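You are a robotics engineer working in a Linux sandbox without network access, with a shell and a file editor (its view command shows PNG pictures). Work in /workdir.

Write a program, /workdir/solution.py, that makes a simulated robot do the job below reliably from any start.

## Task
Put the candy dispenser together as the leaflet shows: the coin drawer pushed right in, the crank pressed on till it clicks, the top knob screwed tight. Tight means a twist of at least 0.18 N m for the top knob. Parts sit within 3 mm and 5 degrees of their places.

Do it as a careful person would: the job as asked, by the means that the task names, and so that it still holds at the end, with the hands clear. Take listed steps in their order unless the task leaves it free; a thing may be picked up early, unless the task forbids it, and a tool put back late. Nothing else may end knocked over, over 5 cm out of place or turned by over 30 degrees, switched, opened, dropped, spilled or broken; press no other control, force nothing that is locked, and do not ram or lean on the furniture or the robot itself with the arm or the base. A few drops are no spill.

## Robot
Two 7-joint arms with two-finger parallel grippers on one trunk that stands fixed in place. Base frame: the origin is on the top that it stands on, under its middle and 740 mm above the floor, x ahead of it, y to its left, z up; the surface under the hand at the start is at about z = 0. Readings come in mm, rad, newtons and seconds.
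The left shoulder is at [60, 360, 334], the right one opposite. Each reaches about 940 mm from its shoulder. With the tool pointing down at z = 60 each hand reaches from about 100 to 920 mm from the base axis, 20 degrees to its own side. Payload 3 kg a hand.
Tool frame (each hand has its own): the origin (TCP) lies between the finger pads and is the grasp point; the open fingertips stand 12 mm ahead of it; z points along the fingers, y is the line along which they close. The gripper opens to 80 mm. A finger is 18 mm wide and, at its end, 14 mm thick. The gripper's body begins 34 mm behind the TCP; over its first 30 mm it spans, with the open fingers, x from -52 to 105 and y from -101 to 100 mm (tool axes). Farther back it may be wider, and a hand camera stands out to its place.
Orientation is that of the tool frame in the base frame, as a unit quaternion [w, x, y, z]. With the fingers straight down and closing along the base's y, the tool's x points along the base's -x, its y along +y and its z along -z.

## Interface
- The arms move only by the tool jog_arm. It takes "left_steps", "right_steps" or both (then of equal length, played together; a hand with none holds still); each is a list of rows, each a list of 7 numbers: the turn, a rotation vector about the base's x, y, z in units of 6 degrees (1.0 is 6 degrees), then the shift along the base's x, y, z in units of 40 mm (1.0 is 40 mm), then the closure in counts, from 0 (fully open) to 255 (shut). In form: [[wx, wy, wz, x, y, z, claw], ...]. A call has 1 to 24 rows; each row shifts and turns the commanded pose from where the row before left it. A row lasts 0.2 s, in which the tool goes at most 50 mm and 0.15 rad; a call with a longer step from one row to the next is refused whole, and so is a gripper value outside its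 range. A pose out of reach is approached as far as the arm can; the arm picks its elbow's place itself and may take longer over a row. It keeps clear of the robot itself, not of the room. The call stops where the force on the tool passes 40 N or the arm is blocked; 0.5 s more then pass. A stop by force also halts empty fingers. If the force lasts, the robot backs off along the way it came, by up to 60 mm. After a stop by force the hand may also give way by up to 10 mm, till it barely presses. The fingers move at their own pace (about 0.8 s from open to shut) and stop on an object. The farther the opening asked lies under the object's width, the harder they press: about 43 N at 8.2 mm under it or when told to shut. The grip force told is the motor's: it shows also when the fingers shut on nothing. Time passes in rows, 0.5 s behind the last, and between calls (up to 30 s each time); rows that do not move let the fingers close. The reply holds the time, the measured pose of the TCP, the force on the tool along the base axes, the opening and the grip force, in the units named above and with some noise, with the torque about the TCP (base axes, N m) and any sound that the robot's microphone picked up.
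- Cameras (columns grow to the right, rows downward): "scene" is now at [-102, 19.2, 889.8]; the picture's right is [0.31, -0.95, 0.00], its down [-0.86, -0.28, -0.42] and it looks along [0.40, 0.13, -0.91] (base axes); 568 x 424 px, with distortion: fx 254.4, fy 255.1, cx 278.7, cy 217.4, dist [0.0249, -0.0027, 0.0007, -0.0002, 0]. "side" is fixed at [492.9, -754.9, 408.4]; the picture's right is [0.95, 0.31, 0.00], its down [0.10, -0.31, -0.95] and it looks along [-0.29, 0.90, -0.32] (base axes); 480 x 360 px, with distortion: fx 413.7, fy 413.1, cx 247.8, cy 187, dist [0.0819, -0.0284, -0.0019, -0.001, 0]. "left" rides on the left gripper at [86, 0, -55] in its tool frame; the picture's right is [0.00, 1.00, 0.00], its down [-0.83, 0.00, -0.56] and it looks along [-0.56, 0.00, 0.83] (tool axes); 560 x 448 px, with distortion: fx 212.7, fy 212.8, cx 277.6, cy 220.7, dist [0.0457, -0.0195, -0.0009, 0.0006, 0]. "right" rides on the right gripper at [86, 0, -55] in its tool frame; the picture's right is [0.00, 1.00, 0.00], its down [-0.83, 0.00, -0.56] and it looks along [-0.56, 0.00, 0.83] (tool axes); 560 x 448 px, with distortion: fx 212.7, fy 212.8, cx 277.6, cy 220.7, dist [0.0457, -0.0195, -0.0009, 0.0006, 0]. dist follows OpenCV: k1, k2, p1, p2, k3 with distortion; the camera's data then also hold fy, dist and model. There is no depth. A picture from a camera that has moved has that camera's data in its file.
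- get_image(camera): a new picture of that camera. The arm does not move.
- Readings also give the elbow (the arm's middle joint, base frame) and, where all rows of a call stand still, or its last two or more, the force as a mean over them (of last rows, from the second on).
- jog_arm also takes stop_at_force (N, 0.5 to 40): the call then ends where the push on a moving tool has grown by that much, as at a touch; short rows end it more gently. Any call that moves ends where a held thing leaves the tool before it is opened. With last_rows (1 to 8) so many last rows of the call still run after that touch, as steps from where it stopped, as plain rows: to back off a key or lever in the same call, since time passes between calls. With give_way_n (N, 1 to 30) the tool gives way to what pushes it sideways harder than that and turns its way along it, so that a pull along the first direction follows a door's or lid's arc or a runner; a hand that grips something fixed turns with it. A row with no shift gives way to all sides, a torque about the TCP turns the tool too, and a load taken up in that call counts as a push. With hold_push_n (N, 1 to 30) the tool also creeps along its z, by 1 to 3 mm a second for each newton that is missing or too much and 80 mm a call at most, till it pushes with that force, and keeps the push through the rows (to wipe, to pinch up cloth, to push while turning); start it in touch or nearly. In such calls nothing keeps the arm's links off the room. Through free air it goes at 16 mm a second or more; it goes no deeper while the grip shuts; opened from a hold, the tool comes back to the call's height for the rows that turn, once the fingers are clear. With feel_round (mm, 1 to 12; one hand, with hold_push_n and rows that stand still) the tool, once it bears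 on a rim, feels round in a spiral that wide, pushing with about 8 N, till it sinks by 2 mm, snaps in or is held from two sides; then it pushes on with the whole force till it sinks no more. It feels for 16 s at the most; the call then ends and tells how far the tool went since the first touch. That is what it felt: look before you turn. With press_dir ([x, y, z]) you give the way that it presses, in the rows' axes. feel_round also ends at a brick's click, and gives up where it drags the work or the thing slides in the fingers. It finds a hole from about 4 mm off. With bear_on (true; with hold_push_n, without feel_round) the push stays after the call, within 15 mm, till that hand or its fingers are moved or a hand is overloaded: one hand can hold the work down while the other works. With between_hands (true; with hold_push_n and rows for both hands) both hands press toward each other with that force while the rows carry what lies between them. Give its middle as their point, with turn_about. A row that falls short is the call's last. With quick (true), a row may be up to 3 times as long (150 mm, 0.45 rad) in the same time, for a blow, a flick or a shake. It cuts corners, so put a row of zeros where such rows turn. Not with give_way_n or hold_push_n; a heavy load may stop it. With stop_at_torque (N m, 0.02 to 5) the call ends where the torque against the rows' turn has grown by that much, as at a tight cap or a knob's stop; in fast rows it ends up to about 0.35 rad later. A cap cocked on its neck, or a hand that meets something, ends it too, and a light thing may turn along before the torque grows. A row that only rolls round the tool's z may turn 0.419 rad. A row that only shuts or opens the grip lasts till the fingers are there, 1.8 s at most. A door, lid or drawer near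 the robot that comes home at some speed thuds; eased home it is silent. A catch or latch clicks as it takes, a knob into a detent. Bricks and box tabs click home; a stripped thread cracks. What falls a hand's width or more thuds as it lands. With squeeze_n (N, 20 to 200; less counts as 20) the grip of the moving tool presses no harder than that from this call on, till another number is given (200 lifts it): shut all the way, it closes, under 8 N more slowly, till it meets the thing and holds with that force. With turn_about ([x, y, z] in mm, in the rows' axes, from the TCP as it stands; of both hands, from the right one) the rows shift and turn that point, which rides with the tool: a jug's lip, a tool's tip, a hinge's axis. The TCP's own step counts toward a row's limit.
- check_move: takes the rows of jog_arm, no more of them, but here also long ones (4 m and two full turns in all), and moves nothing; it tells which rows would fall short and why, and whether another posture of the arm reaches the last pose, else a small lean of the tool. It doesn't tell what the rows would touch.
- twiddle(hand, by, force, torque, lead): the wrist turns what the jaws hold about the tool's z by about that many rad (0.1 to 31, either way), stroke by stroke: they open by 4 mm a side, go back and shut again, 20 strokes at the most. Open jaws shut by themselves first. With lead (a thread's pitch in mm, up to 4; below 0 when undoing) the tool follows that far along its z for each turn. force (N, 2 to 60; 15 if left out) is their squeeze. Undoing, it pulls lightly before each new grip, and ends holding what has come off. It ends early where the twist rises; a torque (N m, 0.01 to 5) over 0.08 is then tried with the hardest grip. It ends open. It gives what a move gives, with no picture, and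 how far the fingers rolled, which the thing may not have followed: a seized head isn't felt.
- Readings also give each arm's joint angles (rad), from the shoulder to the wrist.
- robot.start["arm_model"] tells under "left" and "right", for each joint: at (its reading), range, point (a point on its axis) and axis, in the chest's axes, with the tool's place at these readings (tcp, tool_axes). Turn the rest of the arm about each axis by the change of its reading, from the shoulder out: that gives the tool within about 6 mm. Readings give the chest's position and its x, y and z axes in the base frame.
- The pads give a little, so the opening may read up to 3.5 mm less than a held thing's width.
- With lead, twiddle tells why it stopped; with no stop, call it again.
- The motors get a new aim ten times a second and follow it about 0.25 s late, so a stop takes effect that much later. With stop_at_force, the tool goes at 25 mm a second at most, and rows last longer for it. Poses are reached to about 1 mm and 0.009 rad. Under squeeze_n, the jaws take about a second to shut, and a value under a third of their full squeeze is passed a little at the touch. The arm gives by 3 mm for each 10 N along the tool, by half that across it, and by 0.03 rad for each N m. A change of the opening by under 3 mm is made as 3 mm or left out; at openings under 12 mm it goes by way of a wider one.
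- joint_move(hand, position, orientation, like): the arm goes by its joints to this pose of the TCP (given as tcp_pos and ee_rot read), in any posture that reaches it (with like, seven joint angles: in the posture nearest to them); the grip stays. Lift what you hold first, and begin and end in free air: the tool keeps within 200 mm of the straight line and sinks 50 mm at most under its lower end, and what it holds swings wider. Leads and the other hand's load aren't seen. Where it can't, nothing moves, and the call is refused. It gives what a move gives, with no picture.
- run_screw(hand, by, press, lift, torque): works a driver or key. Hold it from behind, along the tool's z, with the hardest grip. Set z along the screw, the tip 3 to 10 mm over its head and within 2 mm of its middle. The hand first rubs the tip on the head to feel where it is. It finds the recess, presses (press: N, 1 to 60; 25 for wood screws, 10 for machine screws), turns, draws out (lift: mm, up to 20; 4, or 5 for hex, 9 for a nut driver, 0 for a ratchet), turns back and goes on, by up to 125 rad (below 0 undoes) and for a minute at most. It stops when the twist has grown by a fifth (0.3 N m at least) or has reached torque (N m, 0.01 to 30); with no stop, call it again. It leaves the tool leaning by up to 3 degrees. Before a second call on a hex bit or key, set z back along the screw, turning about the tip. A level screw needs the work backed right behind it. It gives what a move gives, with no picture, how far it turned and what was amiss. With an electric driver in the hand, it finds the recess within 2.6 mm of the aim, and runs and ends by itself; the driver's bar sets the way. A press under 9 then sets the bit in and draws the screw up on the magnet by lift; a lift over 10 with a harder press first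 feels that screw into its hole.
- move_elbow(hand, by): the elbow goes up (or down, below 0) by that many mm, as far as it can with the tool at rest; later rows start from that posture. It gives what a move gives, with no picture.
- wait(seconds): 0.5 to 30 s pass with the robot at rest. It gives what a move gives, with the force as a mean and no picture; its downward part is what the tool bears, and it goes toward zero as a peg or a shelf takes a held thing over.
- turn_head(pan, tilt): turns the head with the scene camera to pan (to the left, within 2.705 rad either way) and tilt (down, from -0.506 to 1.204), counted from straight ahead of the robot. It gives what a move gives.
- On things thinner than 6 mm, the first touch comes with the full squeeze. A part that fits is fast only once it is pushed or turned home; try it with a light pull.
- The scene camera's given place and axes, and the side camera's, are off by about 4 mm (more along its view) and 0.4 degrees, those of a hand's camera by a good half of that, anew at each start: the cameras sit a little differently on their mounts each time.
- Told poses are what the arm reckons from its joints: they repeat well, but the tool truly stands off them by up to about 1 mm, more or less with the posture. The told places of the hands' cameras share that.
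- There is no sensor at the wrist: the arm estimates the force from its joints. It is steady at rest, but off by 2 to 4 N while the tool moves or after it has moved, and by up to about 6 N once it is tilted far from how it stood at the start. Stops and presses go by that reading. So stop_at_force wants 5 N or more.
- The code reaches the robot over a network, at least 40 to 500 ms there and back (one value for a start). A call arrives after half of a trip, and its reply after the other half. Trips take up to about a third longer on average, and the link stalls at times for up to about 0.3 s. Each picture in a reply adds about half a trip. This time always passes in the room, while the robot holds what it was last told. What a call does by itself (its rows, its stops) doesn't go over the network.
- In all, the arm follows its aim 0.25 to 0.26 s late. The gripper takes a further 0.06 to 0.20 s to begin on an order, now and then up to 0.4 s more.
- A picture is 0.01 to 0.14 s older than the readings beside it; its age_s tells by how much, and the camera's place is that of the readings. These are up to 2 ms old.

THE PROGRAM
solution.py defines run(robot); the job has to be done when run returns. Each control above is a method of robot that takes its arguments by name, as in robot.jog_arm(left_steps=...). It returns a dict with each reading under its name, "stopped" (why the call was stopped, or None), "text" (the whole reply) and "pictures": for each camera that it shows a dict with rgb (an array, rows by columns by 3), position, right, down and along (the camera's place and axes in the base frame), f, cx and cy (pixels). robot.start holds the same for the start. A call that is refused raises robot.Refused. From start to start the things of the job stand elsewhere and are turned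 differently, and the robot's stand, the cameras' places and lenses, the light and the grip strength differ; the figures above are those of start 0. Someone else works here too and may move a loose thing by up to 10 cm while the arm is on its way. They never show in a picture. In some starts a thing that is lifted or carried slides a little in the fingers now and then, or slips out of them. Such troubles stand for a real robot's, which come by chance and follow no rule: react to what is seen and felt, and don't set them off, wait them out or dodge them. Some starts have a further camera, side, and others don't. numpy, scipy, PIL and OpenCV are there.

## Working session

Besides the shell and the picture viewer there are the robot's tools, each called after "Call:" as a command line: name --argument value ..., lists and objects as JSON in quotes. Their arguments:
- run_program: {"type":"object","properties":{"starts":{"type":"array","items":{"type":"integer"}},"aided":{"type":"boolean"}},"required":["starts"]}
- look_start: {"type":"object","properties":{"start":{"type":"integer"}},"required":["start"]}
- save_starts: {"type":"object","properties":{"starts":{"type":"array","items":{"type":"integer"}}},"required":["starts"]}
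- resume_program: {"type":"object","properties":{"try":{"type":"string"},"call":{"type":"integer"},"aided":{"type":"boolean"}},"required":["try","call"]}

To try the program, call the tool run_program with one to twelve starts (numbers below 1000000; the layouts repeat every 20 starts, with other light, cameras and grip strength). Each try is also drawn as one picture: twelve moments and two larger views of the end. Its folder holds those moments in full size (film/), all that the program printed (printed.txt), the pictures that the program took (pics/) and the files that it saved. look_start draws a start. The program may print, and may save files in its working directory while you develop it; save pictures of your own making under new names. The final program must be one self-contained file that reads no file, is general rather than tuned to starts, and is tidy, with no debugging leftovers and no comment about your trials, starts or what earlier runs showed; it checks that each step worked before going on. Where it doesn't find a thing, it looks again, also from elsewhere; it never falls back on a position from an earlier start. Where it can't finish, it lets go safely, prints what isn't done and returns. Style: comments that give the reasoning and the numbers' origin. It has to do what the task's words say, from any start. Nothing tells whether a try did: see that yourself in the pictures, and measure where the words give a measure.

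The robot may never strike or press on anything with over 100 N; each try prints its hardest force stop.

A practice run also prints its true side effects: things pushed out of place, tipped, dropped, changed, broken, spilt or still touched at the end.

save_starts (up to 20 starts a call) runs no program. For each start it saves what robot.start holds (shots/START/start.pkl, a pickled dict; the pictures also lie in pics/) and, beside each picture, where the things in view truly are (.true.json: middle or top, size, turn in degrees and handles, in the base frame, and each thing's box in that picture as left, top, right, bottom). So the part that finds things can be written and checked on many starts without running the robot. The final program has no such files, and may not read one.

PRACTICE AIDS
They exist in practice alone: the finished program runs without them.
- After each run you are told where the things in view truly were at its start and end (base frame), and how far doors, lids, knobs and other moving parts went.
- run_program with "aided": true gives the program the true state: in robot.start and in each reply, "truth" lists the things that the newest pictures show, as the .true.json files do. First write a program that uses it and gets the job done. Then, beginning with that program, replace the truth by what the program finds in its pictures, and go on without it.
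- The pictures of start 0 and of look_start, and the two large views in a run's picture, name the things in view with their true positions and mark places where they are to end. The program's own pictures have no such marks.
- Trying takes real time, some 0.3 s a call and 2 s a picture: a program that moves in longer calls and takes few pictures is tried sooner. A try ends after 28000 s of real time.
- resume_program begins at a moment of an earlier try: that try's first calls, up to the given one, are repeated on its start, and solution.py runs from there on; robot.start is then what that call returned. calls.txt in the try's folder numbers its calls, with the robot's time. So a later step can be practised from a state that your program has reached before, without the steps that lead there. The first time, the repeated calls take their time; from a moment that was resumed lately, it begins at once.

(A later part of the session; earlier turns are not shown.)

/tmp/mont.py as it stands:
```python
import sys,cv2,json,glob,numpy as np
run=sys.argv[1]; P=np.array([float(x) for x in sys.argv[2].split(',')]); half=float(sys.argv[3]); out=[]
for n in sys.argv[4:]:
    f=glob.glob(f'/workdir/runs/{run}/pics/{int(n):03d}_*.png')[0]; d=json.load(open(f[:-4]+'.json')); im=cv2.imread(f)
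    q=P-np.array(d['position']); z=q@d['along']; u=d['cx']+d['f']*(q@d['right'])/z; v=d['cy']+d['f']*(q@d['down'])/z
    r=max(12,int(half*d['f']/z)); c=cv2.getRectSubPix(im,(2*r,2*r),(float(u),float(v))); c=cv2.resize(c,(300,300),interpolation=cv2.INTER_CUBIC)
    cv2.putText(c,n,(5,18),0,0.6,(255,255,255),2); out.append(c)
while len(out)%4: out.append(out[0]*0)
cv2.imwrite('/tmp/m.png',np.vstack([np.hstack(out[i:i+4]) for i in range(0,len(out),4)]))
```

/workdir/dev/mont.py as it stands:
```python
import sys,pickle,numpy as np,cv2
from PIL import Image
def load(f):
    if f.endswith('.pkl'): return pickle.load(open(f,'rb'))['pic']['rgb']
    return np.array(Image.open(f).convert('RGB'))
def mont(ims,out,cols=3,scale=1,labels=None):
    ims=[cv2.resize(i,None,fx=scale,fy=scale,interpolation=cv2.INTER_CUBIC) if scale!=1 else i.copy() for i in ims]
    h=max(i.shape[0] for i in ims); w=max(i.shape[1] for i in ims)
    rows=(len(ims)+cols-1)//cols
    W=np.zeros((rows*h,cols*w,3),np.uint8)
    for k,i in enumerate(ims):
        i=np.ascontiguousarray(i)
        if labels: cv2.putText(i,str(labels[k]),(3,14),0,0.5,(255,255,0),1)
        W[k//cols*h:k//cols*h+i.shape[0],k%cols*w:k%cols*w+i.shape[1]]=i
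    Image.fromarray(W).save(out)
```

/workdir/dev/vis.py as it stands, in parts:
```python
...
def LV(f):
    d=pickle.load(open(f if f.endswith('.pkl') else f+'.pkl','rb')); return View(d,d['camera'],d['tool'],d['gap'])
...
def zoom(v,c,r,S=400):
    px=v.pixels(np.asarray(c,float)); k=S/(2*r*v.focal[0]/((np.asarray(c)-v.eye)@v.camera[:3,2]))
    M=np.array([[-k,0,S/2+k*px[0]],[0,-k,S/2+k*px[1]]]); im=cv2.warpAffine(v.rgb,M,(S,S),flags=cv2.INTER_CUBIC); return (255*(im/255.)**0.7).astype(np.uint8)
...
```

```bash
cd /workdir && cat src/87_stack.py
```

```text
# ---------------------------------------------------------------------------
# The parts that go over the rod
# ---------------------------------------------------------------------------

THREAD_START = 264.5   # the knob's height when it is set on; tight, it is 5.5 turns lower


def sight_rod(rig, arm, plan):
    """Look at the base and the held part from both lookouts. Gives the base's frame, moved under the rod's end."""
    views = []
    for lookout in plan.way[1:3]:
        arm.follow(lookout, pace=BRISK, rest=2)
        views.append(arm.look())
    clear = [arm.past_load(view) for view in views]
    base = measure_base(rig, clear)
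    bottom = 260.0 if "dome" in rig.built else 232.0
    rod = fit(clear, lambda eye, up: rod_edges(eye, up, bottom), base, [1.5, 1.5, 0.0, 0.0, 0.0, 0.0],
              (4, 2.5, 1.5, 1.5))
    log("rod", (rod.frame - base)[:3, 3], rod.support, rod.count)  #DBG
    check_grip(arm, views[-1])
    return rod.frame if rod.support > 0.3 else base


def centred_on(name, view, base):
    """The base's frame, moved to the middle of the guard or the gasket, which show best from close by."""
    seat = base @ PARTS[name].seat
    if name == "guard":
        found = fit([view], guard_edges, seat, [2.0, 2.0, 0.3, 0.0, 0.0, 0.2])
    else:   # its groove's edges run close beside its own, so each search is kept narrow
        found = best_fit([view], gasket_edges, seat, [2.0, 2.0, 0.3, 0.0, 0.0, 0.0], 2.5, reach=(2.5, 1.5, 1.5))
    log("seat", name, (found.frame - seat)[:3, 3], found.support, at=(name, found.frame))  #DBG
    return shifted(base, (found.frame - seat)[:3, 3] * [1.0, 1.0, 0.0] * (found.support > 0.3))


def enter_gasket(arm, tool):
    """Feel for the shift from `tool` at which the globe's foot, with its 1.4 mm of play, goes into the gasket.

    On the gasket's top it stops 4.9 mm short. It is lifted between tries: rubbed on the rubber, it would tip.
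    """
    for shift in [np.zeros(3)] + [2.0 * level(k * 60 * DEG) for k in (0, 3, 1, 4, 2, 5)]:
        arm.settle(shifted(tool, shift + 10.0 * UP))
        short = arm.creep(shifted(tool, shift))
        log("peck", shift, short, at=("globe", arm.tool @ arm.held))  #DBG
        if short < 3.8:
            return shift
    raise Trouble("its foot did not go into the gasket")


def stir(arm, tool):
    """Draw the globe's foot once round a small circle. A gasket that has caught on its groove's edge then drops in."""
    raised = shifted(tool, 2.0 * UP)
    arm.follow(*[shifted(raised, 2.4 * level(k * 45 * DEG)) for k in range(9)], raised, pace=CREEP, rest=2)
    arm.settle(shifted(tool, 3.0 * UP), pace=CREEP)


def turn_back(arm, seat):
    """A hub rolls between the pads on its way down the rod. Turn the part's holes back to where they belong."""
    for _ in range(3):
        error = wrap(bearing(seat[:3, 0]) - bearing((arm.tool @ measure_held(arm, arm.look()))[:3, 0]), 120 * DEG)
        log("rolled", error / DEG)  #DBG
        if abs(error) < 1.5 * DEG:
            return
        arm.jog(arm.rows(pose(), pose(rotation=spin(np.clip(error, -0.2, 0.2))), SLOW) + [arm.row()] * 2)


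def stack(rig, arm):
    """Bring the part down over the rod, and let it go."""
    name = arm.holds
    plan = rig.begin(seat_plans(rig, name, rig.places["base"], arm.held, arm.gap, [arm]))
    base = sight_rod(rig, arm, plan)
    seat = PARTS[name].seat @ plan.twin
    last = THREAD_START if name == "knob" else seat[2, 3] + LET_GO[name]

    def tool_at(height):
        return shifted(base @ seat, (height - seat[2, 3]) * UP) @ inverse(arm.held)

    arm.follow(tool_at(ROD_TOP + 20.0), pace=BRISK)
    if name in THREADED:
        arm.settle(tool_at(ROD_TOP + 4.0))
        height = ROD_TOP - 10.0 + arm.creep(tool_at(ROD_TOP - 10.0), pace=1.0)
        log("threading", height, at=(name, arm.tool @ arm.held))  #DBG
        # The knob stops on the thread 3.5 mm down; after a touch, heights read 1 to 2.7 mm too high.
        if height > (ROD_TOP if name == "knob" else ROD_TOP - 4.0):
            raise Trouble("its bore missed the rod")
        short = 0.0 if name == "knob" else arm.creep(tool_at(last), force=8.0, pace=2.0 if name == "dome" else 4.0)
    else:
        arm.follow(tool_at(last + 20.0), pace=1.5 * SLOW, rest=2)
        view = arm.look()
        if name != "ring":
            base = centred_on("guard", arm.past_load(view) if name == "gasket" else view, base)
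        check_grip(arm, view)
        if name == "globe":
            off_middle = (centred_on("gasket", view, base) - base)[:3, 3]
            base = shifted(base, enter_gasket(arm, shifted(tool_at(last), off_middle)))
            stir(arm, tool_at(last))
        else:
            arm.settle(tool_at(last + 10.0))
        short = arm.creep(tool_at(last))
    log("down", short, at=(name, arm.tool @ arm.held))  #DBG
    if name in DISCS:   # these two slide the rest of the way by themselves
        turn_back(arm, base @ seat)
    elif short > 3.0:
        raise Trouble("it stopped short of its seat")
    let_go = arm.tool
    arm.release()
    rig.missing[name] = base[:3, 3]
    arm.follow(shifted(let_go, 65.0 * UP), pace=BRISK, rest=2, gently=16.0)
    if not sits(rig, name, arm.look()):
        if name not in DISCS and come_down(arm, let_go) < 3.0 and arm.seize(name, arm.width):
            del rig.missing[name]
        raise Trouble("it does not sit on its seat")
    rig.built.append(name)
    del rig.missing[name]
    arm.back_off()


def red_share(view, frame, points, z):
    """How much of these points, at that height in the frame, shows red; all of it if none shows."""
    points = carry(frame, np.column_stack([points, np.full(len(points), z)]))
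    pixels = view.pixels(points[~view.hidden(points)])
    log("red", view.sample(pixels[None], colour_kinds(view)["red"]).mean())  #DBG
    return view.sample(pixels[None], colour_kinds(view)["red"]).mean() if len(pixels) else 1.0


def sits(rig, name, view, tight=False):
    """Whether the part shows on its seat.

    The fit is good to 3 mm; where the part is absent, its support stays under 0.17.
    """
    seat = rig.places["base"] @ (pose(THREAD_START * UP) if name == "knob" and not tight else PARTS[name].seat)
    # The gasket's edges look like those of its empty groove and the knob's like the dome's hub, but those are red.
    if name == "gasket":   # in its groove, it shows within 1.6 mm of the guard's middle
        middle = centred_on("guard", view, rig.places["base"])
        return red_share(view, seat, hoops(44.5), 9.4) < 0.2 and apart(centred_on(name, view, middle), middle)[0] < 2.4
    if name == "knob" and red_share(view, seat, hoops(3, 6, 9), 23.0) > 0.4:
        return False
    found = fit([view], PARTS[name].raised_edges, seat, [1.5, 1.5, 3.0, 0.03, 0.03, 0.2 * (name in DISCS)])
    change = inverse(seat) @ found.frame
    log("seated", name, change[:3, 3], turn_vector(change[:3, :3]) / DEG, found.support, found.count, at=(name, seat))  #DBG
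    if name == "globe" and change[2, 3] > 2.2:   # half of what it stands too high with its foot on the gasket's top
        return False
    return found.support > 0.2 and np.abs(change[:3, 3]).max() < 4.5 and tilt_of(change) < 5 * DEG


def out_of_line(name, view, base):
    """By how much the wheel or the guard is turned on its seat."""
    seat = base @ PARTS[name].seat
    fits = [fit([view], PARTS[name].edges, seat @ start, [1.5, 1.5, 3.0, 0.0, 0.0, 0.2], reach=(9, 6, 4, 2.5, 1.5, 1.5))
            for start in spins(18)[:6]]
    found = max(fits, key=lambda found: found.support)
    log("in line", name, wrap(bearing(found.frame[:3, 0]) - bearing(seat[:3, 0]), 120 * DEG) / DEG, found.support, at=(name, seat))  #DBG
    return wrap(bearing(found.frame[:3, 0]) - bearing(seat[:3, 0]), 120 * DEG)


def line_up(rig, name):
    """A disc may spin a little as it slides down the rod. Turn it back with a fingertip in one of its windows."""
    if rig.setbacks > 4:   # the other parts can go on all the same
        return print(f"Not done: lining up the {title_of(name)}.")
    view = view_from(rig, rig.places["base"][:2, 3])
    if not view:
        raise Trouble("no arm can get over the base")
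    base = measure_base(rig, [view])
    error = out_of_line(name, view, base)
    if abs(error) < 3 * DEG:
        return
    # The fingers straddle the collar, as with the gasket. The inner one dips 3 mm, and is then 20 degrees wide.
    thickness, half_window = DISCS[name]
    window = base @ PARTS[name].seat @ pose(rotation=spin(error - math.copysign(half_window - 16 * DEG, error)))
    tools = [window @ twin @ over((45.5, 0.0), thickness - 3.0, side * 90 * DEG, 47 * DEG)
             for twin in PARTS[name].twins for side in (-1, 1)]
    plan = rig.begin(rig.plans([[overhead(tool), tool] for tool in tools], gap=28.0, load=NO_LOAD,
                               blocks=rig.blocks(("base",)), tall=rig.base_blocks(base)))
    arm = plan.arm
    arm.follow(plan.way[0], rest=2)
    if come_down(arm, plan.way[1]) > 2.0:
        raise Trouble("a finger met something on the way down")
    for _ in range(12):   # the hand never turns by more than the disc has to, so it cannot overshoot
        swing = base @ pose(rotation=spin(np.clip(-error, -0.15, 0.15))) @ inverse(base)
        arm.follow(swing @ arm.tool, pace=CREEP, rest=2)
        arm.way_back = [swing @ stop for stop in arm.way_back]
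        error = out_of_line(name, arm.look(), base)
        if abs(error) < 1.5 * DEG:
            return arm.back_off()
    raise Trouble("it did not turn")


def fit_round_rod(rig, name):
    """The pose of the gasket, the globe or the ring, if it lies on the stack with the rod through it; else None."""
    views = views_round(rig, rig.places["base"][:3, 3], EYE_HEIGHT)
    seat = measure_base(rig, views) @ PARTS[name].seat
    # Off the middle, it lies flat on what is below, or droops by about a degree for each mm.
    starts = [seat] + [seat @ pose(off * level(heading) + 4.0 * UP, turn(droop * DEG * np.cross(UP, level(heading))))
                       for off in (5, 13, 21, 29) for droop in (0, off) for heading in np.arange(12) * 30 * DEG]
    edges = PARTS[name].raised_edges
    fits = [fit(views, edges, start, [6.0, 6.0, 4.0, 0.15, 0.15, 0.0], (8, 4)) for start in starts]
    fits = [fit(views, edges, found.frame, [3.0, 3.0, 3.0, 0.1, 0.1, 0.0])
            for found in fits[:1] + sorted(fits, key=lambda found: -found.support)[:12]]
    best = max(fits, key=lambda found: found.support)
    if name == "gasket" and np.median([red_share(view, best.frame, hoops(44.5), 9.4) for view in views]) > 0.2:
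        return None
    log("round rod", name, len(views), best.support, fits[0].support, (inverse(seat) @ best.frame)[:3, 3], tilt_of(best.frame) / DEG, at=(name, best.frame))  #DBG
    return best.frame if best.support > 0.25 else None


def take_off_rod(rig, name, frame):
    """Pick up a part that lies round the rod: clear of the rod, but high up, since its low side lies on the stack."""
    grips, base = seating_grips(name, frame), rig.places["base"]
    offers = [(pick_ways(name, frame @ twin, inverse(grip.tool))[0], grip)
              for grip in grips for twin in PARTS[name].twins]
    plans = rig.plans([way for way, _ in offers], gap=grips[0].opening, load=NO_LOAD,
                      blocks=rig.blocks(("base",)), tall=rig.base_blocks(base))
    hand = np.concatenate([hand_balls(grips[0].opening), hand_balls(grips[0].width)])
    for plan in plans:
        plan.grip = offers[plan.index][1]
        room = room_left(place_balls(plan.way[-1], hand), hand[:, 3], [block(base, radius=3.0, top=ROD_TOP)])
        plan.cost += 3.0 * max(2.0 - room, 0.0) - 0.5 * plan.way[-1][2, 3]
    rig.places[name] = frame
    take(rig, name, plans)


def regain(rig, name):
    """Look on the stack for a part that was lost over it. Tells whether it has slid onto its seat or is held again."""
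    rig.places.pop(name, None)
    if name in THREADED:
        view = view_from(rig, rig.places["base"][:2, 3])
        if not (view and sits(rig, name, view)):
            return False
    else:
        frame = fit_round_rod(rig, name)
        if frame is None:
            return False
        error = inverse(rig.places["base"] @ PARTS[name].seat) @ frame
        if math.hypot(*error[:2, 3]) > 4.5 or error[2, 3] > 2.2 or tilt_of(error) > 3.5 * DEG:
            take_off_rod(rig, name, frame)
            return True
    rig.built.append(name)
    del rig.missing[name]
    return True


def twist(rig, arm, by, torque):
    """Turn the knob down by so many rad; tells whether that torque was reached first."""
    rig.call("twiddle", hand=arm.name, by=by, force=40.0, torque=torque, lead=1.0)
    log("twiddle", torque, rig.reply["fingers rolled"], rig.reply["stopped"], arm.tool[:3, 3], at=("knob", rig.places["base"] @ PARTS["knob"].seat))  #DBG
    if "hold nothing" in (rig.reply["stopped"] or ""):
        rig.built.remove("knob")
        rig.missing["knob"] = rig.places["base"][:3, 3]
        raise Trouble("the knob is not on the rod")
    return "rose to the torque" in (rig.reply["stopped"] or "")


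def tighten_knob(rig):
    """Screw the knob down, and twist it well past the torque that is asked for."""
    put_on(rig, "knob")
    grip = seating_grips("knob", None)[0]
    plan = rig.begin(seat_plans(rig, "knob", rig.places["base"], inverse(grip.tool), grip.width))
    arm = plan.arm
    arm.follow(plan.way[0], rest=2)
    base = measure_base(rig, [arm.look()])
    # Halfway down the thread, the pads have its head between them however far it has been turned.
    if come_down(arm, base @ shifted(PARTS["knob"].seat, 2.7 * UP) @ plan.twin @ grip.tool) > 3.0:
        raise Trouble("a finger met something on the way down")
    # It takes about 38 rad. The hand follows the thread, so after 48 it is set to the knob's height again.
    # A weak grip slips short of 0.32 N m; it is then enough that 0.21 is met again at once.
    tight = (any(twist(rig, arm, 12.0, 0.21) for _ in range(4))
             and (twist(rig, arm, 1.0, 0.32) or twist(rig, arm, 1.0, 0.21)))
    arm.grip(plan.gap)
    arm.follow(shifted(arm.tool, 50.0 * UP), pace=BRISK, rest=2, gently=16.0)
    arm.way_back = []
    if not (tight and sits(rig, "knob", arm.look(), tight=True)):
        raise Trouble("the knob is not down and tight")
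    arm.back_off()
    rig.park(arm)
```

```bash
cd /workdir && sed -n 105,180p runs/097_start220/log.txt; ls runs/097_start220 runs/097_start220/pics | head -120; cat dev/vis.py
```

```text
 625/231 v46 rolled 0.09
 629/231 v47 seated guard [ 0.3  0.1 -1.9] [ 0.3 -0.1  0.3] 0.93 251 | true-est [0.6 0.9 0. ] yaw 0
 630/231 v47 STEP lining up the guard plate
 634/232 v48 base 0.59 304 | true-est [2.7 0.6 0.2] yaw 0
 634/232 v48 in line guard 0.39 0.66 | true-est [2.1 0.1 0. ] yaw 0
 634/232 v48 STEP putting on the globe gasket
 642/235 v48 take gasket left lean 47 cost 1.37
 643/235 v49 find gasket 0.90 | true-est [4.  0.  0.3]
 645/235 v50 lying gasket 0.69 156 | true-est [1.2 0.3 0.3]
 662/236 v52 base 0.57 610 | true-est [ 2.1 -0.5 -0.1] yaw 0
 662/236 v52 rod [ 0.9 -0.2  0. ] 0.82 88
 662/237 v52 in hand gasket 7.00 (0.99, 128, array([ 2.4, -0.1,  1.4]), array([ 0.1,  0.1, -0.4])) (0.98, 126, array([ 1.9, -0.3,  1.8]), array([-0.3,  0.2, -0.8])) | true-est [-2.1  1.2  1.6]
 667/237 v53 seat guard [-0.1 -0.5 -0.1] 0.77 | true-est [ 0.8 -0.4  0.1] yaw -0
 667/237 v53 in hand gasket 7.00 (0.84, 127, array([-0.1, -0. ,  0. ]), array([-0.1, -0. , -0.1])) (0.84, 127, array([-0.6, -0.2,  0.2]), array([-0.2, -0. , -0.6])) | true-est [ 0.1 -0.9  0.7]
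 671/237 v53 down 0.00 | true-est [ 0.1 -0.4  0.4]
 674/237 v54 seat guard [ 0.5 -0.7 -0. ] 0.81 | true-est [ 1.  -0.4  0. ] yaw 0
 674/237 v54 red 0.00
 674/237 v54 seat gasket [-0.6 -0.8  0. ] 0.64 | true-est [ 0.6 -0.6  2.3]
 676/237 v54 STEP putting on the globe
 683/239 v54 take globe left lean 0 cost 0.75
 685/239 v55 find globe 0.63 | true-est [-1.   2.   0.5]
 687/239 v56 lying globe 0.68 392 | true-est [0.  1.3 0.5]
 708/240 v58 base 0.57 782 | true-est [ 0.9  1.2 -0.1] yaw 0
 708/240 v58 rod [-0.1  0.3  0. ] 0.76 72
 708/240 v58 in hand globe 66.60 (0.47, 359, array([-0.4,  0. ,  0.5]), array([0.5, 0.5, 0. ])) (0.47, 359, array([-0.5,  0.2,  0.5]), array([0.6, 0.6, 0. ])) | true-est [0.3 0.2 0.2]
 713/241 v59 seat guard [-0.2 -0.6 -0.1] 0.65 | true-est [0.6 0.9 0.1] yaw -0
 713/241 v59 in hand globe 66.60 (0.46, 359, array([-0.2,  0. ,  0. ]), array([0. , 0.2, 0. ])) (0.47, 358, array([-0.2,  0. ,  0. ]), array([0. , 0.1, 0. ])) | true-est [ 0.1 -0.1  0.2]
 713/241 v59 seat gasket [-0.2 -0.6  0.1] 0.47 | true-est [-0.2  0.5  2.2]
 718/241 v59 peck [0. 0. 0.] 0.00 | true-est [-0.2 -0.2  0.2]
 731/241 v59 down 0.00 | true-est [-0.7 -0.7  0.8]
 734/241 v60 seated globe [ 0.2 -1.5 -0.3] [-0.4 -0.6  0. ] 0.41 388 | true-est [0.3 0.7 1. ]
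 735/241 v60 STEP putting on the top ring
 745/244 v60 take ring right lean 0 cost 0.90
 746/244 v61 find ring 0.95 | true-est [0.  2.  0.5]
 749/244 v62 lying ring 0.94 157 | true-est [0.3 0.8 0.5]
 769/245 v64 base 0.51 926 | true-est [0.4 0.3 0.2] yaw 0
 769/245 v64 rod [0.4 0.2 0. ] 0.88 88
 769/245 v64 in hand ring 6.40 (0.7, 107, array([0.4, 0. , 0.4]), array([-0.2, -0.4, -0. ])) (0.72, 109, array([0.2, 0.1, 0.7]), array([-0.4, -0.5, -0. ])) | true-est [-0.  -0.5  0.2]
 774/246 v65 in hand ring 6.40 (0.62, 107, array([-0. ,  0. ,  0.2]), array([-0.1,  0.2, -0. ])) (0.62, 107, array([-0. , -0. ,  0.3]), array([-0.2,  0.2,  0. ])) | true-est [0.7 0.3 0.5]
 778/246 v65 down 0.00 | true-est [-0.   0.1  1. ]
 781/246 v66 seated ring [-1.  -1.   1.2] [ 0.7 -2.4  0. ] 0.96 157 | true-est [0.8 1.8 1. ]
 782/246 v66 STEP putting on the dome
 787/248 v66 take dome left lean 0 cost 0.81
 788/248 v67 find dome 0.93 | true-est [3. 1. 0.]
 791/248 v68 lying dome 0.87 140 | true-est [1.1 0.8 0. ]
 812/249 v70 base 0.47 929 | true-est [ 2.  -0.7  0.6] yaw 1
 812/249 v70 rod [ 0.7 -0.4 -0. ] 0.98 88
 812/250 v70 in hand dome 26.60 (0.84, 98, array([-1.5, -0. ,  0.4]), array([ 0.1, -0.1, -0. ])) (0.84, 98, array([-1.5, -0.1,  0.5]), array([ 0.1, -0. , -0. ])) | true-est [ 0.9 -1.   0.3]
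 819/250 v70 threading 258.00 | true-est [ 0.6 -0.1  1.2]
 822/250 v70 down 0.00 | true-est [0.2 0.4 0.4]
 826/250 v71 seated dome [-0.2  0.8  0.7] [ 0.9 -2.4  0. ] 0.84 140 | true-est [ 1.4 -0.2  2. ]
 827/250 v71 STEP putting on the top knob
 835/252 v71 take knob left lean 0 cost 0.71
 836/252 v72 find knob 0.88 | true-est [-2. -3.  0.]
 840/252 v73 lying knob 0.84 55 | true-est [ 0.2 -1.   0. ]
 859/253 v75 base 0.48 280 | true-est [ 1.4 -0.3 -1.1] yaw 1
 859/253 v75 rod [0.4 0.1 0. ] 0.83 12
 859/254 v75 in hand knob 26.60 (0.49, 81, array([0.7, 0. , 1.5]), array([-0.1, -0.2, -0. ])) (0.57, 82, array([-0.6, -0.2,  2.6]), array([-0.5,  0.7,  0. ])) | true-est [ 0.3 -0.9 -3.1]
 868/254 v75 threading 266.80 | true-est [ 0.2 -1.3 -2.8]
 868/254 v75 down 0.00 | true-est [ 0.2 -1.3 -2.8]
 871/254 v76 red 0.00
 871/254 v76 seated knob [-0.8 -0.4  0.4] [ 0.1 -0.4 -0. ] 0.45 92 | true-est [ 0.8  0.2 -0.5]
 871/254 v76 STEP tightening the knob
 876/255 v77 base 0.59 140 | true-est [ 0.8 -0.3 -0.5] yaw 1
 924/255 v77 twiddle 0.21 12.01 None [368.2  27.9 280.8] | true-est [0.2 0.2 4. ]
 982/255 v77 twiddle 0.21 10.82 the twist at the wrist rose to the torque asked for [367.8  27.9 278.5] | true-est [0.2 0.2 2. ]
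 994/255 v77 twiddle 0.32 0.04 the twist at the wrist rose to the torque asked for [367.4  27.6 278.6] | true-est [0.2 0.2 2. ]
 997/255 v78 red 0.00
 997/255 v78 seated knob [-0.3  0.   1.5] [-0.5  0.1 -0. ] 0.49 94 | true-est [0.2 0.2 2. ]
1002/256 v78 END
runs/097_start220:
calls.txt
d01.pkl
film
film.png
full.txt
log.txt
pics
printed.txt
solution.py
v001.pkl
v002.pkl
v003.pkl
v004.pkl
v005.pkl
v006.pkl
v007.pkl
v008.pkl
v009.pkl
v010.pkl
v011.pkl
v012.pkl
v013.pkl
v014.pkl
v015.pkl
v016.pkl
v017.pkl
v018.pkl
v019.pkl
v020.pkl
v021.pkl
v022.pkl
v023.pkl
v024.pkl
v025.pkl
v026.pkl
v027.pkl
v028.pkl
v029.pkl
v030.pkl
v031.pkl
v032.pkl
v033.pkl
v034.pkl
v035.pkl
v036.pkl
v037.pkl
v038.pkl
v039.pkl
v040.pkl
v041.pkl
v042.pkl
v043.pkl
v044.pkl
v045.pkl
v046.pkl
v047.pkl
v048.pkl
v049.pkl
v050.pkl
v051.pkl
v052.pkl
v053.pkl
v054.pkl
v055.pkl
v056.pkl
v057.pkl
v058.pkl
v059.pkl
v060.pkl
v061.pkl
v062.pkl
v063.pkl
v064.pkl
v065.pkl
v066.pkl
v067.pkl
v068.pkl
v069.pkl
v070.pkl
v071.pkl
v072.pkl
v073.pkl
v074.pkl
v075.pkl
v076.pkl
v077.pkl
v078.pkl

runs/097_start220/pics:
000_left.json
000_left.png
000_right.json
000_right.png
000_scene.json
000_scene.png
000_side.json
000_side.png
007_right.json
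007_right.png
011_left.json
011_left.png
016_left.json
016_left.png
022_right.json
022_right.png
030_left.json
030_left.png
037_right.json
037_right.png
057_left.json
057_left.png
062_left.json
062_left.png
068_right.json
068_right.png
075_right.json
075_right.png
083_left.json
083_left.png
import sys,glob,pickle,json; sys.path.insert(0,'/workdir/dev')
from mont import mont
for _f in sorted(glob.glob('/workdir/src/*.py')): exec(compile(open(_f).read(),_f,'exec'))
np.set_printoptions(precision=2,suppress=True,linewidth=200)
def draw(view,shape,frame,size=None,scale=4,hide=True,flip=True,extra=()):
    e=shape(carry(inverse(frame),view.eye),frame[2,:3]).placed(frame)
    if hide: e=e.only(~view.hidden(e.point))
    px=view.pixels(e.point); px=px[view.inside(px)]
    if len(px)==0: px=np.array([view.centre])
    c=(px.min(0)+px.max(0))/2; r=max((px.max(0)-px.min(0)).max()/2*1.2,20)
    S=size or int(2*r*scale); s=S/(2*r)
    M=np.array([[s,0,S/2-s*c[0]],[0,s,S/2-s*c[1]]])
    im=cv2.warpAffine(view.rgb,M,(S,S),flags=cv2.INTER_CUBIC)
    for p in px@M[:,:2].T+M[:,2]: cv2.circle(im,(int(p[0]*16),int(p[1]*16)),16,(0,255,255),-1,cv2.LINE_AA,4)
    return im[::-1,::-1].copy() if flip else im
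def told(pic): return pose(pic['position'],Rotation.from_matrix(np.array([pic['right'],pic['down'],pic['along']]).T).as_matrix())
def LV(f):
    d=pickle.load(open(f if f.endswith('.pkl') else f+'.pkl','rb')); return View(d,d['camera'],d['tool'],d['gap'])
def plane(v,o,a,b,ar,br,s,grid=None):
    u=np.arange(ar[0],ar[1],s); w=np.arange(br[1],br[0],-s)
    P=np.asarray(o,float)+u[None,:,None]*np.asarray(a,float)+w[:,None,None]*np.asarray(b,float)
    m=v.pixels(P).astype(np.float32)
    im=cv2.remap(v.rgb,m[...,0],m[...,1],cv2.INTER_CUBIC)
    im=(255*(im/255.)**0.6).astype(np.uint8)
    if grid:
        ov=im.copy()
        for g in np.arange(np.ceil(ar[0]/grid)*grid,ar[1],grid):
            X=int(round((g-ar[0])/s)); cv2.line(ov,(X,0),(X,im.shape[0]),(0,255,255),1)
        for g in np.arange(np.ceil(br[0]/grid)*grid,br[1],grid):
            Y=int(round((br[1]-g)/s)); cv2.line(ov,(0,Y),(im.shape[1],Y),(0,255,255),1)
        im=cv2.addWeighted(im,0.75,ov,0.25,0)
        for g in np.arange(np.ceil(ar[0]/grid/2)*grid*2,ar[1],grid*2): cv2.putText(im,'%g'%g,(int((g-ar[0])/s)-8,im.shape[0]-4),0,0.35,(255,255,0),1)
        for g in np.arange(np.ceil(br[0]/grid/2)*grid*2,br[1],grid*2): cv2.putText(im,'%g'%g,(0,int((br[1]-g)/s)+4),0,0.35,(255,255,0),1)
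    return im
def side(v,c,ar,br,s,grid=5):
    d=np.asarray(c,float)-v.eye; a=level(bearing(d)-math.pi/2); return plane(v,c,a,UP,ar,br,s,grid)
def zoom(v,c,r,S=400):
    px=v.pixels(np.asarray(c,float)); k=S/(2*r*v.focal[0]/((np.asarray(c)-v.eye)@v.camera[:3,2]))
    M=np.array([[-k,0,S/2+k*px[0]],[0,-k,S/2+k*px[1]]]); im=cv2.warpAffine(v.rgb,M,(S,S),flags=cv2.INTER_CUBIC); return (255*(im/255.)**0.7).astype(np.uint8)
def log(*a,at=None):
    if VERB: print('   ',*['%.2f'%x if isinstance(x,(float,np.floating)) else x for x in a],flush=True)
import os; VERB=os.environ.get('V')
```

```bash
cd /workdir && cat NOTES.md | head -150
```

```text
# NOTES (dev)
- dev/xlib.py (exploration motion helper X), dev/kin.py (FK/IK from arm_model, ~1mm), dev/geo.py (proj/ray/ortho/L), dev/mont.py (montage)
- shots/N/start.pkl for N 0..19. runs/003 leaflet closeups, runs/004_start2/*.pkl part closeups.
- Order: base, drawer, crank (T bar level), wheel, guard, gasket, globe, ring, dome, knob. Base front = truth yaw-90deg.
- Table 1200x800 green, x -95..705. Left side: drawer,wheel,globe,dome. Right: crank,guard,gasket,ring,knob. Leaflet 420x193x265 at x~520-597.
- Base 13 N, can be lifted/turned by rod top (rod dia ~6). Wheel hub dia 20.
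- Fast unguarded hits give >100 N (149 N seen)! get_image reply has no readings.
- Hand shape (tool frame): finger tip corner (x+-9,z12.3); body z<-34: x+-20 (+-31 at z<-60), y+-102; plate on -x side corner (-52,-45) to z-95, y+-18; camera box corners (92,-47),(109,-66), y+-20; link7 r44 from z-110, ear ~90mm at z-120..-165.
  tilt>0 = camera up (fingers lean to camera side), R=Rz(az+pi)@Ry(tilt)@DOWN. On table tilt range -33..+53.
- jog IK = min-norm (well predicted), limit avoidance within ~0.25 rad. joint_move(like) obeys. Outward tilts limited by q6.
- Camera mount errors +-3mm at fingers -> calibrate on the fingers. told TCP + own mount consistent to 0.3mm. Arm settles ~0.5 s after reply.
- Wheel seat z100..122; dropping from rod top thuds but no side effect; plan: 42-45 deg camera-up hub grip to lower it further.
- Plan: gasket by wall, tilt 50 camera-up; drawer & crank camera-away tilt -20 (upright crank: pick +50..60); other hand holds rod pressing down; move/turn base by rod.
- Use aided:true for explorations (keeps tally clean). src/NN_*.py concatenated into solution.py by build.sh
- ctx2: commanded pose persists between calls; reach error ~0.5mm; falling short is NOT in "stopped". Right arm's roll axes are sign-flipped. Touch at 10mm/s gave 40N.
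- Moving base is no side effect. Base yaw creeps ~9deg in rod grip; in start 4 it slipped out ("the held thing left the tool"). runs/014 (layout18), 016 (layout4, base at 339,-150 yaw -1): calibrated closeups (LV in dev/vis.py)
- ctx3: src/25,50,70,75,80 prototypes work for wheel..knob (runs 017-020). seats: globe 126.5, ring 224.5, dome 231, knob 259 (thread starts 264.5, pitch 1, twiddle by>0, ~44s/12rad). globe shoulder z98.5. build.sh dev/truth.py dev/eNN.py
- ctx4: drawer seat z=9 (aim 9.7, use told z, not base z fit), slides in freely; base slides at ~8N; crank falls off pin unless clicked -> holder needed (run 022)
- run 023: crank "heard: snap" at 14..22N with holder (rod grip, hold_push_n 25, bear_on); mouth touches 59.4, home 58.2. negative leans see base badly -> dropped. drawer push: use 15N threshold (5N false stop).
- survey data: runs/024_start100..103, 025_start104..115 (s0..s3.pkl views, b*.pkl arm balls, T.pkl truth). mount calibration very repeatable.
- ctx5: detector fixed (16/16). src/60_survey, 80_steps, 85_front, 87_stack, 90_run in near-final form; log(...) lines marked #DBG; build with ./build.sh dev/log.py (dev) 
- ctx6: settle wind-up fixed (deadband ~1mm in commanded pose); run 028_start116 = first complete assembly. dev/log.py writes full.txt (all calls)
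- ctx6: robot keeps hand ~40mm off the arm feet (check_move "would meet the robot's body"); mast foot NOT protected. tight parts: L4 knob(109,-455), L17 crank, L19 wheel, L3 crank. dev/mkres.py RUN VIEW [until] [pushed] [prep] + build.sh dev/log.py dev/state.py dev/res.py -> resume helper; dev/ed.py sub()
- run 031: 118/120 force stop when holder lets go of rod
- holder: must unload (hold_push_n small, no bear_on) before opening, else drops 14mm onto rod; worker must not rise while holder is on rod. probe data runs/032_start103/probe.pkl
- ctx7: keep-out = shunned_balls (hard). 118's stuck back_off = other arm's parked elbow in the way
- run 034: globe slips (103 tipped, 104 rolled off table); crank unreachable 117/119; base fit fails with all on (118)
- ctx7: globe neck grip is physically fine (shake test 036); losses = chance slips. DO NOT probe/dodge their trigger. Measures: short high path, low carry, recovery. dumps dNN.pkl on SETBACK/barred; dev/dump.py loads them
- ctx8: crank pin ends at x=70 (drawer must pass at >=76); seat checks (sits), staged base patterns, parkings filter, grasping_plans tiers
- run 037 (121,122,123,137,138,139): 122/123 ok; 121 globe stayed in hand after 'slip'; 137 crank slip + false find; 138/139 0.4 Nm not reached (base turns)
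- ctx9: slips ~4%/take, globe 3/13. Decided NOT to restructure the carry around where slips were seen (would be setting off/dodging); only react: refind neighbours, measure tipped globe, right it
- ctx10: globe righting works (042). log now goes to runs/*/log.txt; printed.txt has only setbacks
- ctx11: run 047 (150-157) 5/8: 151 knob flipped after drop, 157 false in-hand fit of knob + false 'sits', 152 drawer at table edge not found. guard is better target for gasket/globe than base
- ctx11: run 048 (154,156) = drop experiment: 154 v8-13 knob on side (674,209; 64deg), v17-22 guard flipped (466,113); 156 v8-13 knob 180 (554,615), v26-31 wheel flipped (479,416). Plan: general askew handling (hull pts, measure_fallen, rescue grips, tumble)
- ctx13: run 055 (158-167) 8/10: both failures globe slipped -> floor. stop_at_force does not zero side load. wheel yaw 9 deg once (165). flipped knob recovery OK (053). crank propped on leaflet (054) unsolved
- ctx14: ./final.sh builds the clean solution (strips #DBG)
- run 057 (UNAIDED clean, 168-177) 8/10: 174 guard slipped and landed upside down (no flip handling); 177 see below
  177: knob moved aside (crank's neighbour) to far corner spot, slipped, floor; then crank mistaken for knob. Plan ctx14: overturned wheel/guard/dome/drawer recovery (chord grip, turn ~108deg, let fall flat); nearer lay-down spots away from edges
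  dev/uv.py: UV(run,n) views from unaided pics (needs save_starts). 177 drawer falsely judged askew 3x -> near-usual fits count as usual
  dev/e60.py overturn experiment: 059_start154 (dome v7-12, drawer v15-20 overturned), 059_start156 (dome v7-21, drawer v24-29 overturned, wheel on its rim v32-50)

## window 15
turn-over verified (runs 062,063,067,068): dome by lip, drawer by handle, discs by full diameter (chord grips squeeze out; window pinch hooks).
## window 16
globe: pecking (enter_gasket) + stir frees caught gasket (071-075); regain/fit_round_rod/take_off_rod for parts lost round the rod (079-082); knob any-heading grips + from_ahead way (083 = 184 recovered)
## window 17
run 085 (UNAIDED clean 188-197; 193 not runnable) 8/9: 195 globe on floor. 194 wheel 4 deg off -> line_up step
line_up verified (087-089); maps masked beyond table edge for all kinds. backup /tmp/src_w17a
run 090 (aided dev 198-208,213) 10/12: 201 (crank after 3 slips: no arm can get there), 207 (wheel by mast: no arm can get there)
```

```bash
cd /workdir && cat > /tmp/a.py <<'E'
exec(open('dev/vis.py').read())
ims=[]
for n in (53,54,57,59,60,66,71,78):
    v=LV('runs/097_start220/v%03d'%n)
    ims.append(zoom(v,[368,28,128 if n<62 else 190],70 if n<62 else 110,450))
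im=np.vstack([np.hstack(ims[:4]),np.hstack(ims[4:])])
cv2.imwrite('/tmp/z.png',im[...,::-1])
E
python3 /tmp/a.py; grep -n "def gasket_edges" -A22 src/25_shapes.py; grep -n "def guard_edges" -A22 src/25_shapes.py; grep -n LET_GO src/*.py; sed -n '/putting on the globe$/,/putting on the top ring/p' runs/097_start220/full.txt | cut -c1-260
```

```text
109:def gasket_edges(eye, up):
110-    return join(circle(radius, z, DARK, crease=False, inner=radius < 45, top=z > 0)
111-                for radius in (40.9, 48.1) for z in (0.0, 9.4)).facing(eye)
112-
113-
114-def sphere_edges(eye, up):
115-    sphere = ball(GLOBE_MIDDLE, GLOBE_RADIUS, eye, DARK)
116-    return sphere.only((sphere.point[:, 2] > 12.0) & (sphere.point[:, 2] < 88.0))
117-
118-
119-def globe_edges(eye, up):
120-    """Clear plastic shows a dark outline, and pale rings where its neck and its foot are seen end on."""
121-    rings = [circle(radius, z, LIGHT, inner=inner)
122-             for radius, z, inner in ((32.8, 105.0, False), (30.4, 105.0, True), (43.9, 9.2, False), (37.0, 9.2, True))]
123-    return join([sphere_edges(eye, up), *rings])
124-
125-
126-GLOBE_COLLARS = join(circle(radius, z, colour, crease=False, inner=radius == radii[0], top=z == heights[1])
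127-                     for radii, heights in (((30.4, 32.8), (98.5, 105.0)), ((37.0, 39.5), (0.0, 7.0)))
128-                     for radius in radii for z in heights for colour in (LIGHT, ANY))
129-
130-
131-def fallen_globe_edges(eye, up):
105:def guard_edges(eye, up):
106-    return spoked_edges(eye, YELLOW, *DISCS["guard"], 17.9)
107-
108-
109-def gasket_edges(eye, up):
110-    return join(circle(radius, z, DARK, crease=False, inner=radius < 45, top=z > 0)
111-                for radius in (40.9, 48.1) for z in (0.0, 9.4)).facing(eye)
112-
113-
114-def sphere_edges(eye, up):
115-    sphere = ball(GLOBE_MIDDLE, GLOBE_RADIUS, eye, DARK)
116-    return sphere.only((sphere.point[:, 2] > 12.0) & (sphere.point[:, 2] < 88.0))
117-
118-
119-def globe_edges(eye, up):
120-    """Clear plastic shows a dark outline, and pale rings where its neck and its foot are seen end on."""
121-    rings = [circle(radius, z, LIGHT, inner=inner)
122-             for radius, z, inner in ((32.8, 105.0, False), (30.4, 105.0, True), (43.9, 9.2, False), (37.0, 9.2, True))]
123-    return join([sphere_edges(eye, up), *rings])
124-
125-
126-GLOBE_COLLARS = join(circle(radius, z, colour, crease=False, inner=radius == radii[0], top=z == heights[1])
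127-                     for radii, heights in (((30.4, 32.8), (98.5, 105.0)), ((37.0, 39.5), (0.0, 7.0)))
src/70_grips.py:137:LET_GO = {"wheel": 72.0, "guard": 56.0, "gasket": 2.5, "globe": 0.0, "ring": 3.0, "dome": 0.0, "knob": 0.0}
src/70_grips.py:148:    return [shifted(seat, (ROD_TOP + 20.0 - seat[2, 3]) * UP), shifted(seat, LET_GO[name] * UP)]
src/87_stack.py:74:    last = THREAD_START if name == "knob" else seat[2, 3] + LET_GO[name]
src/90_run.py:27:        over_rod = name in LET_GO and math.dist(rig.missing[name][:2], rig.places["base"][:2, 3]) < 66.0
```

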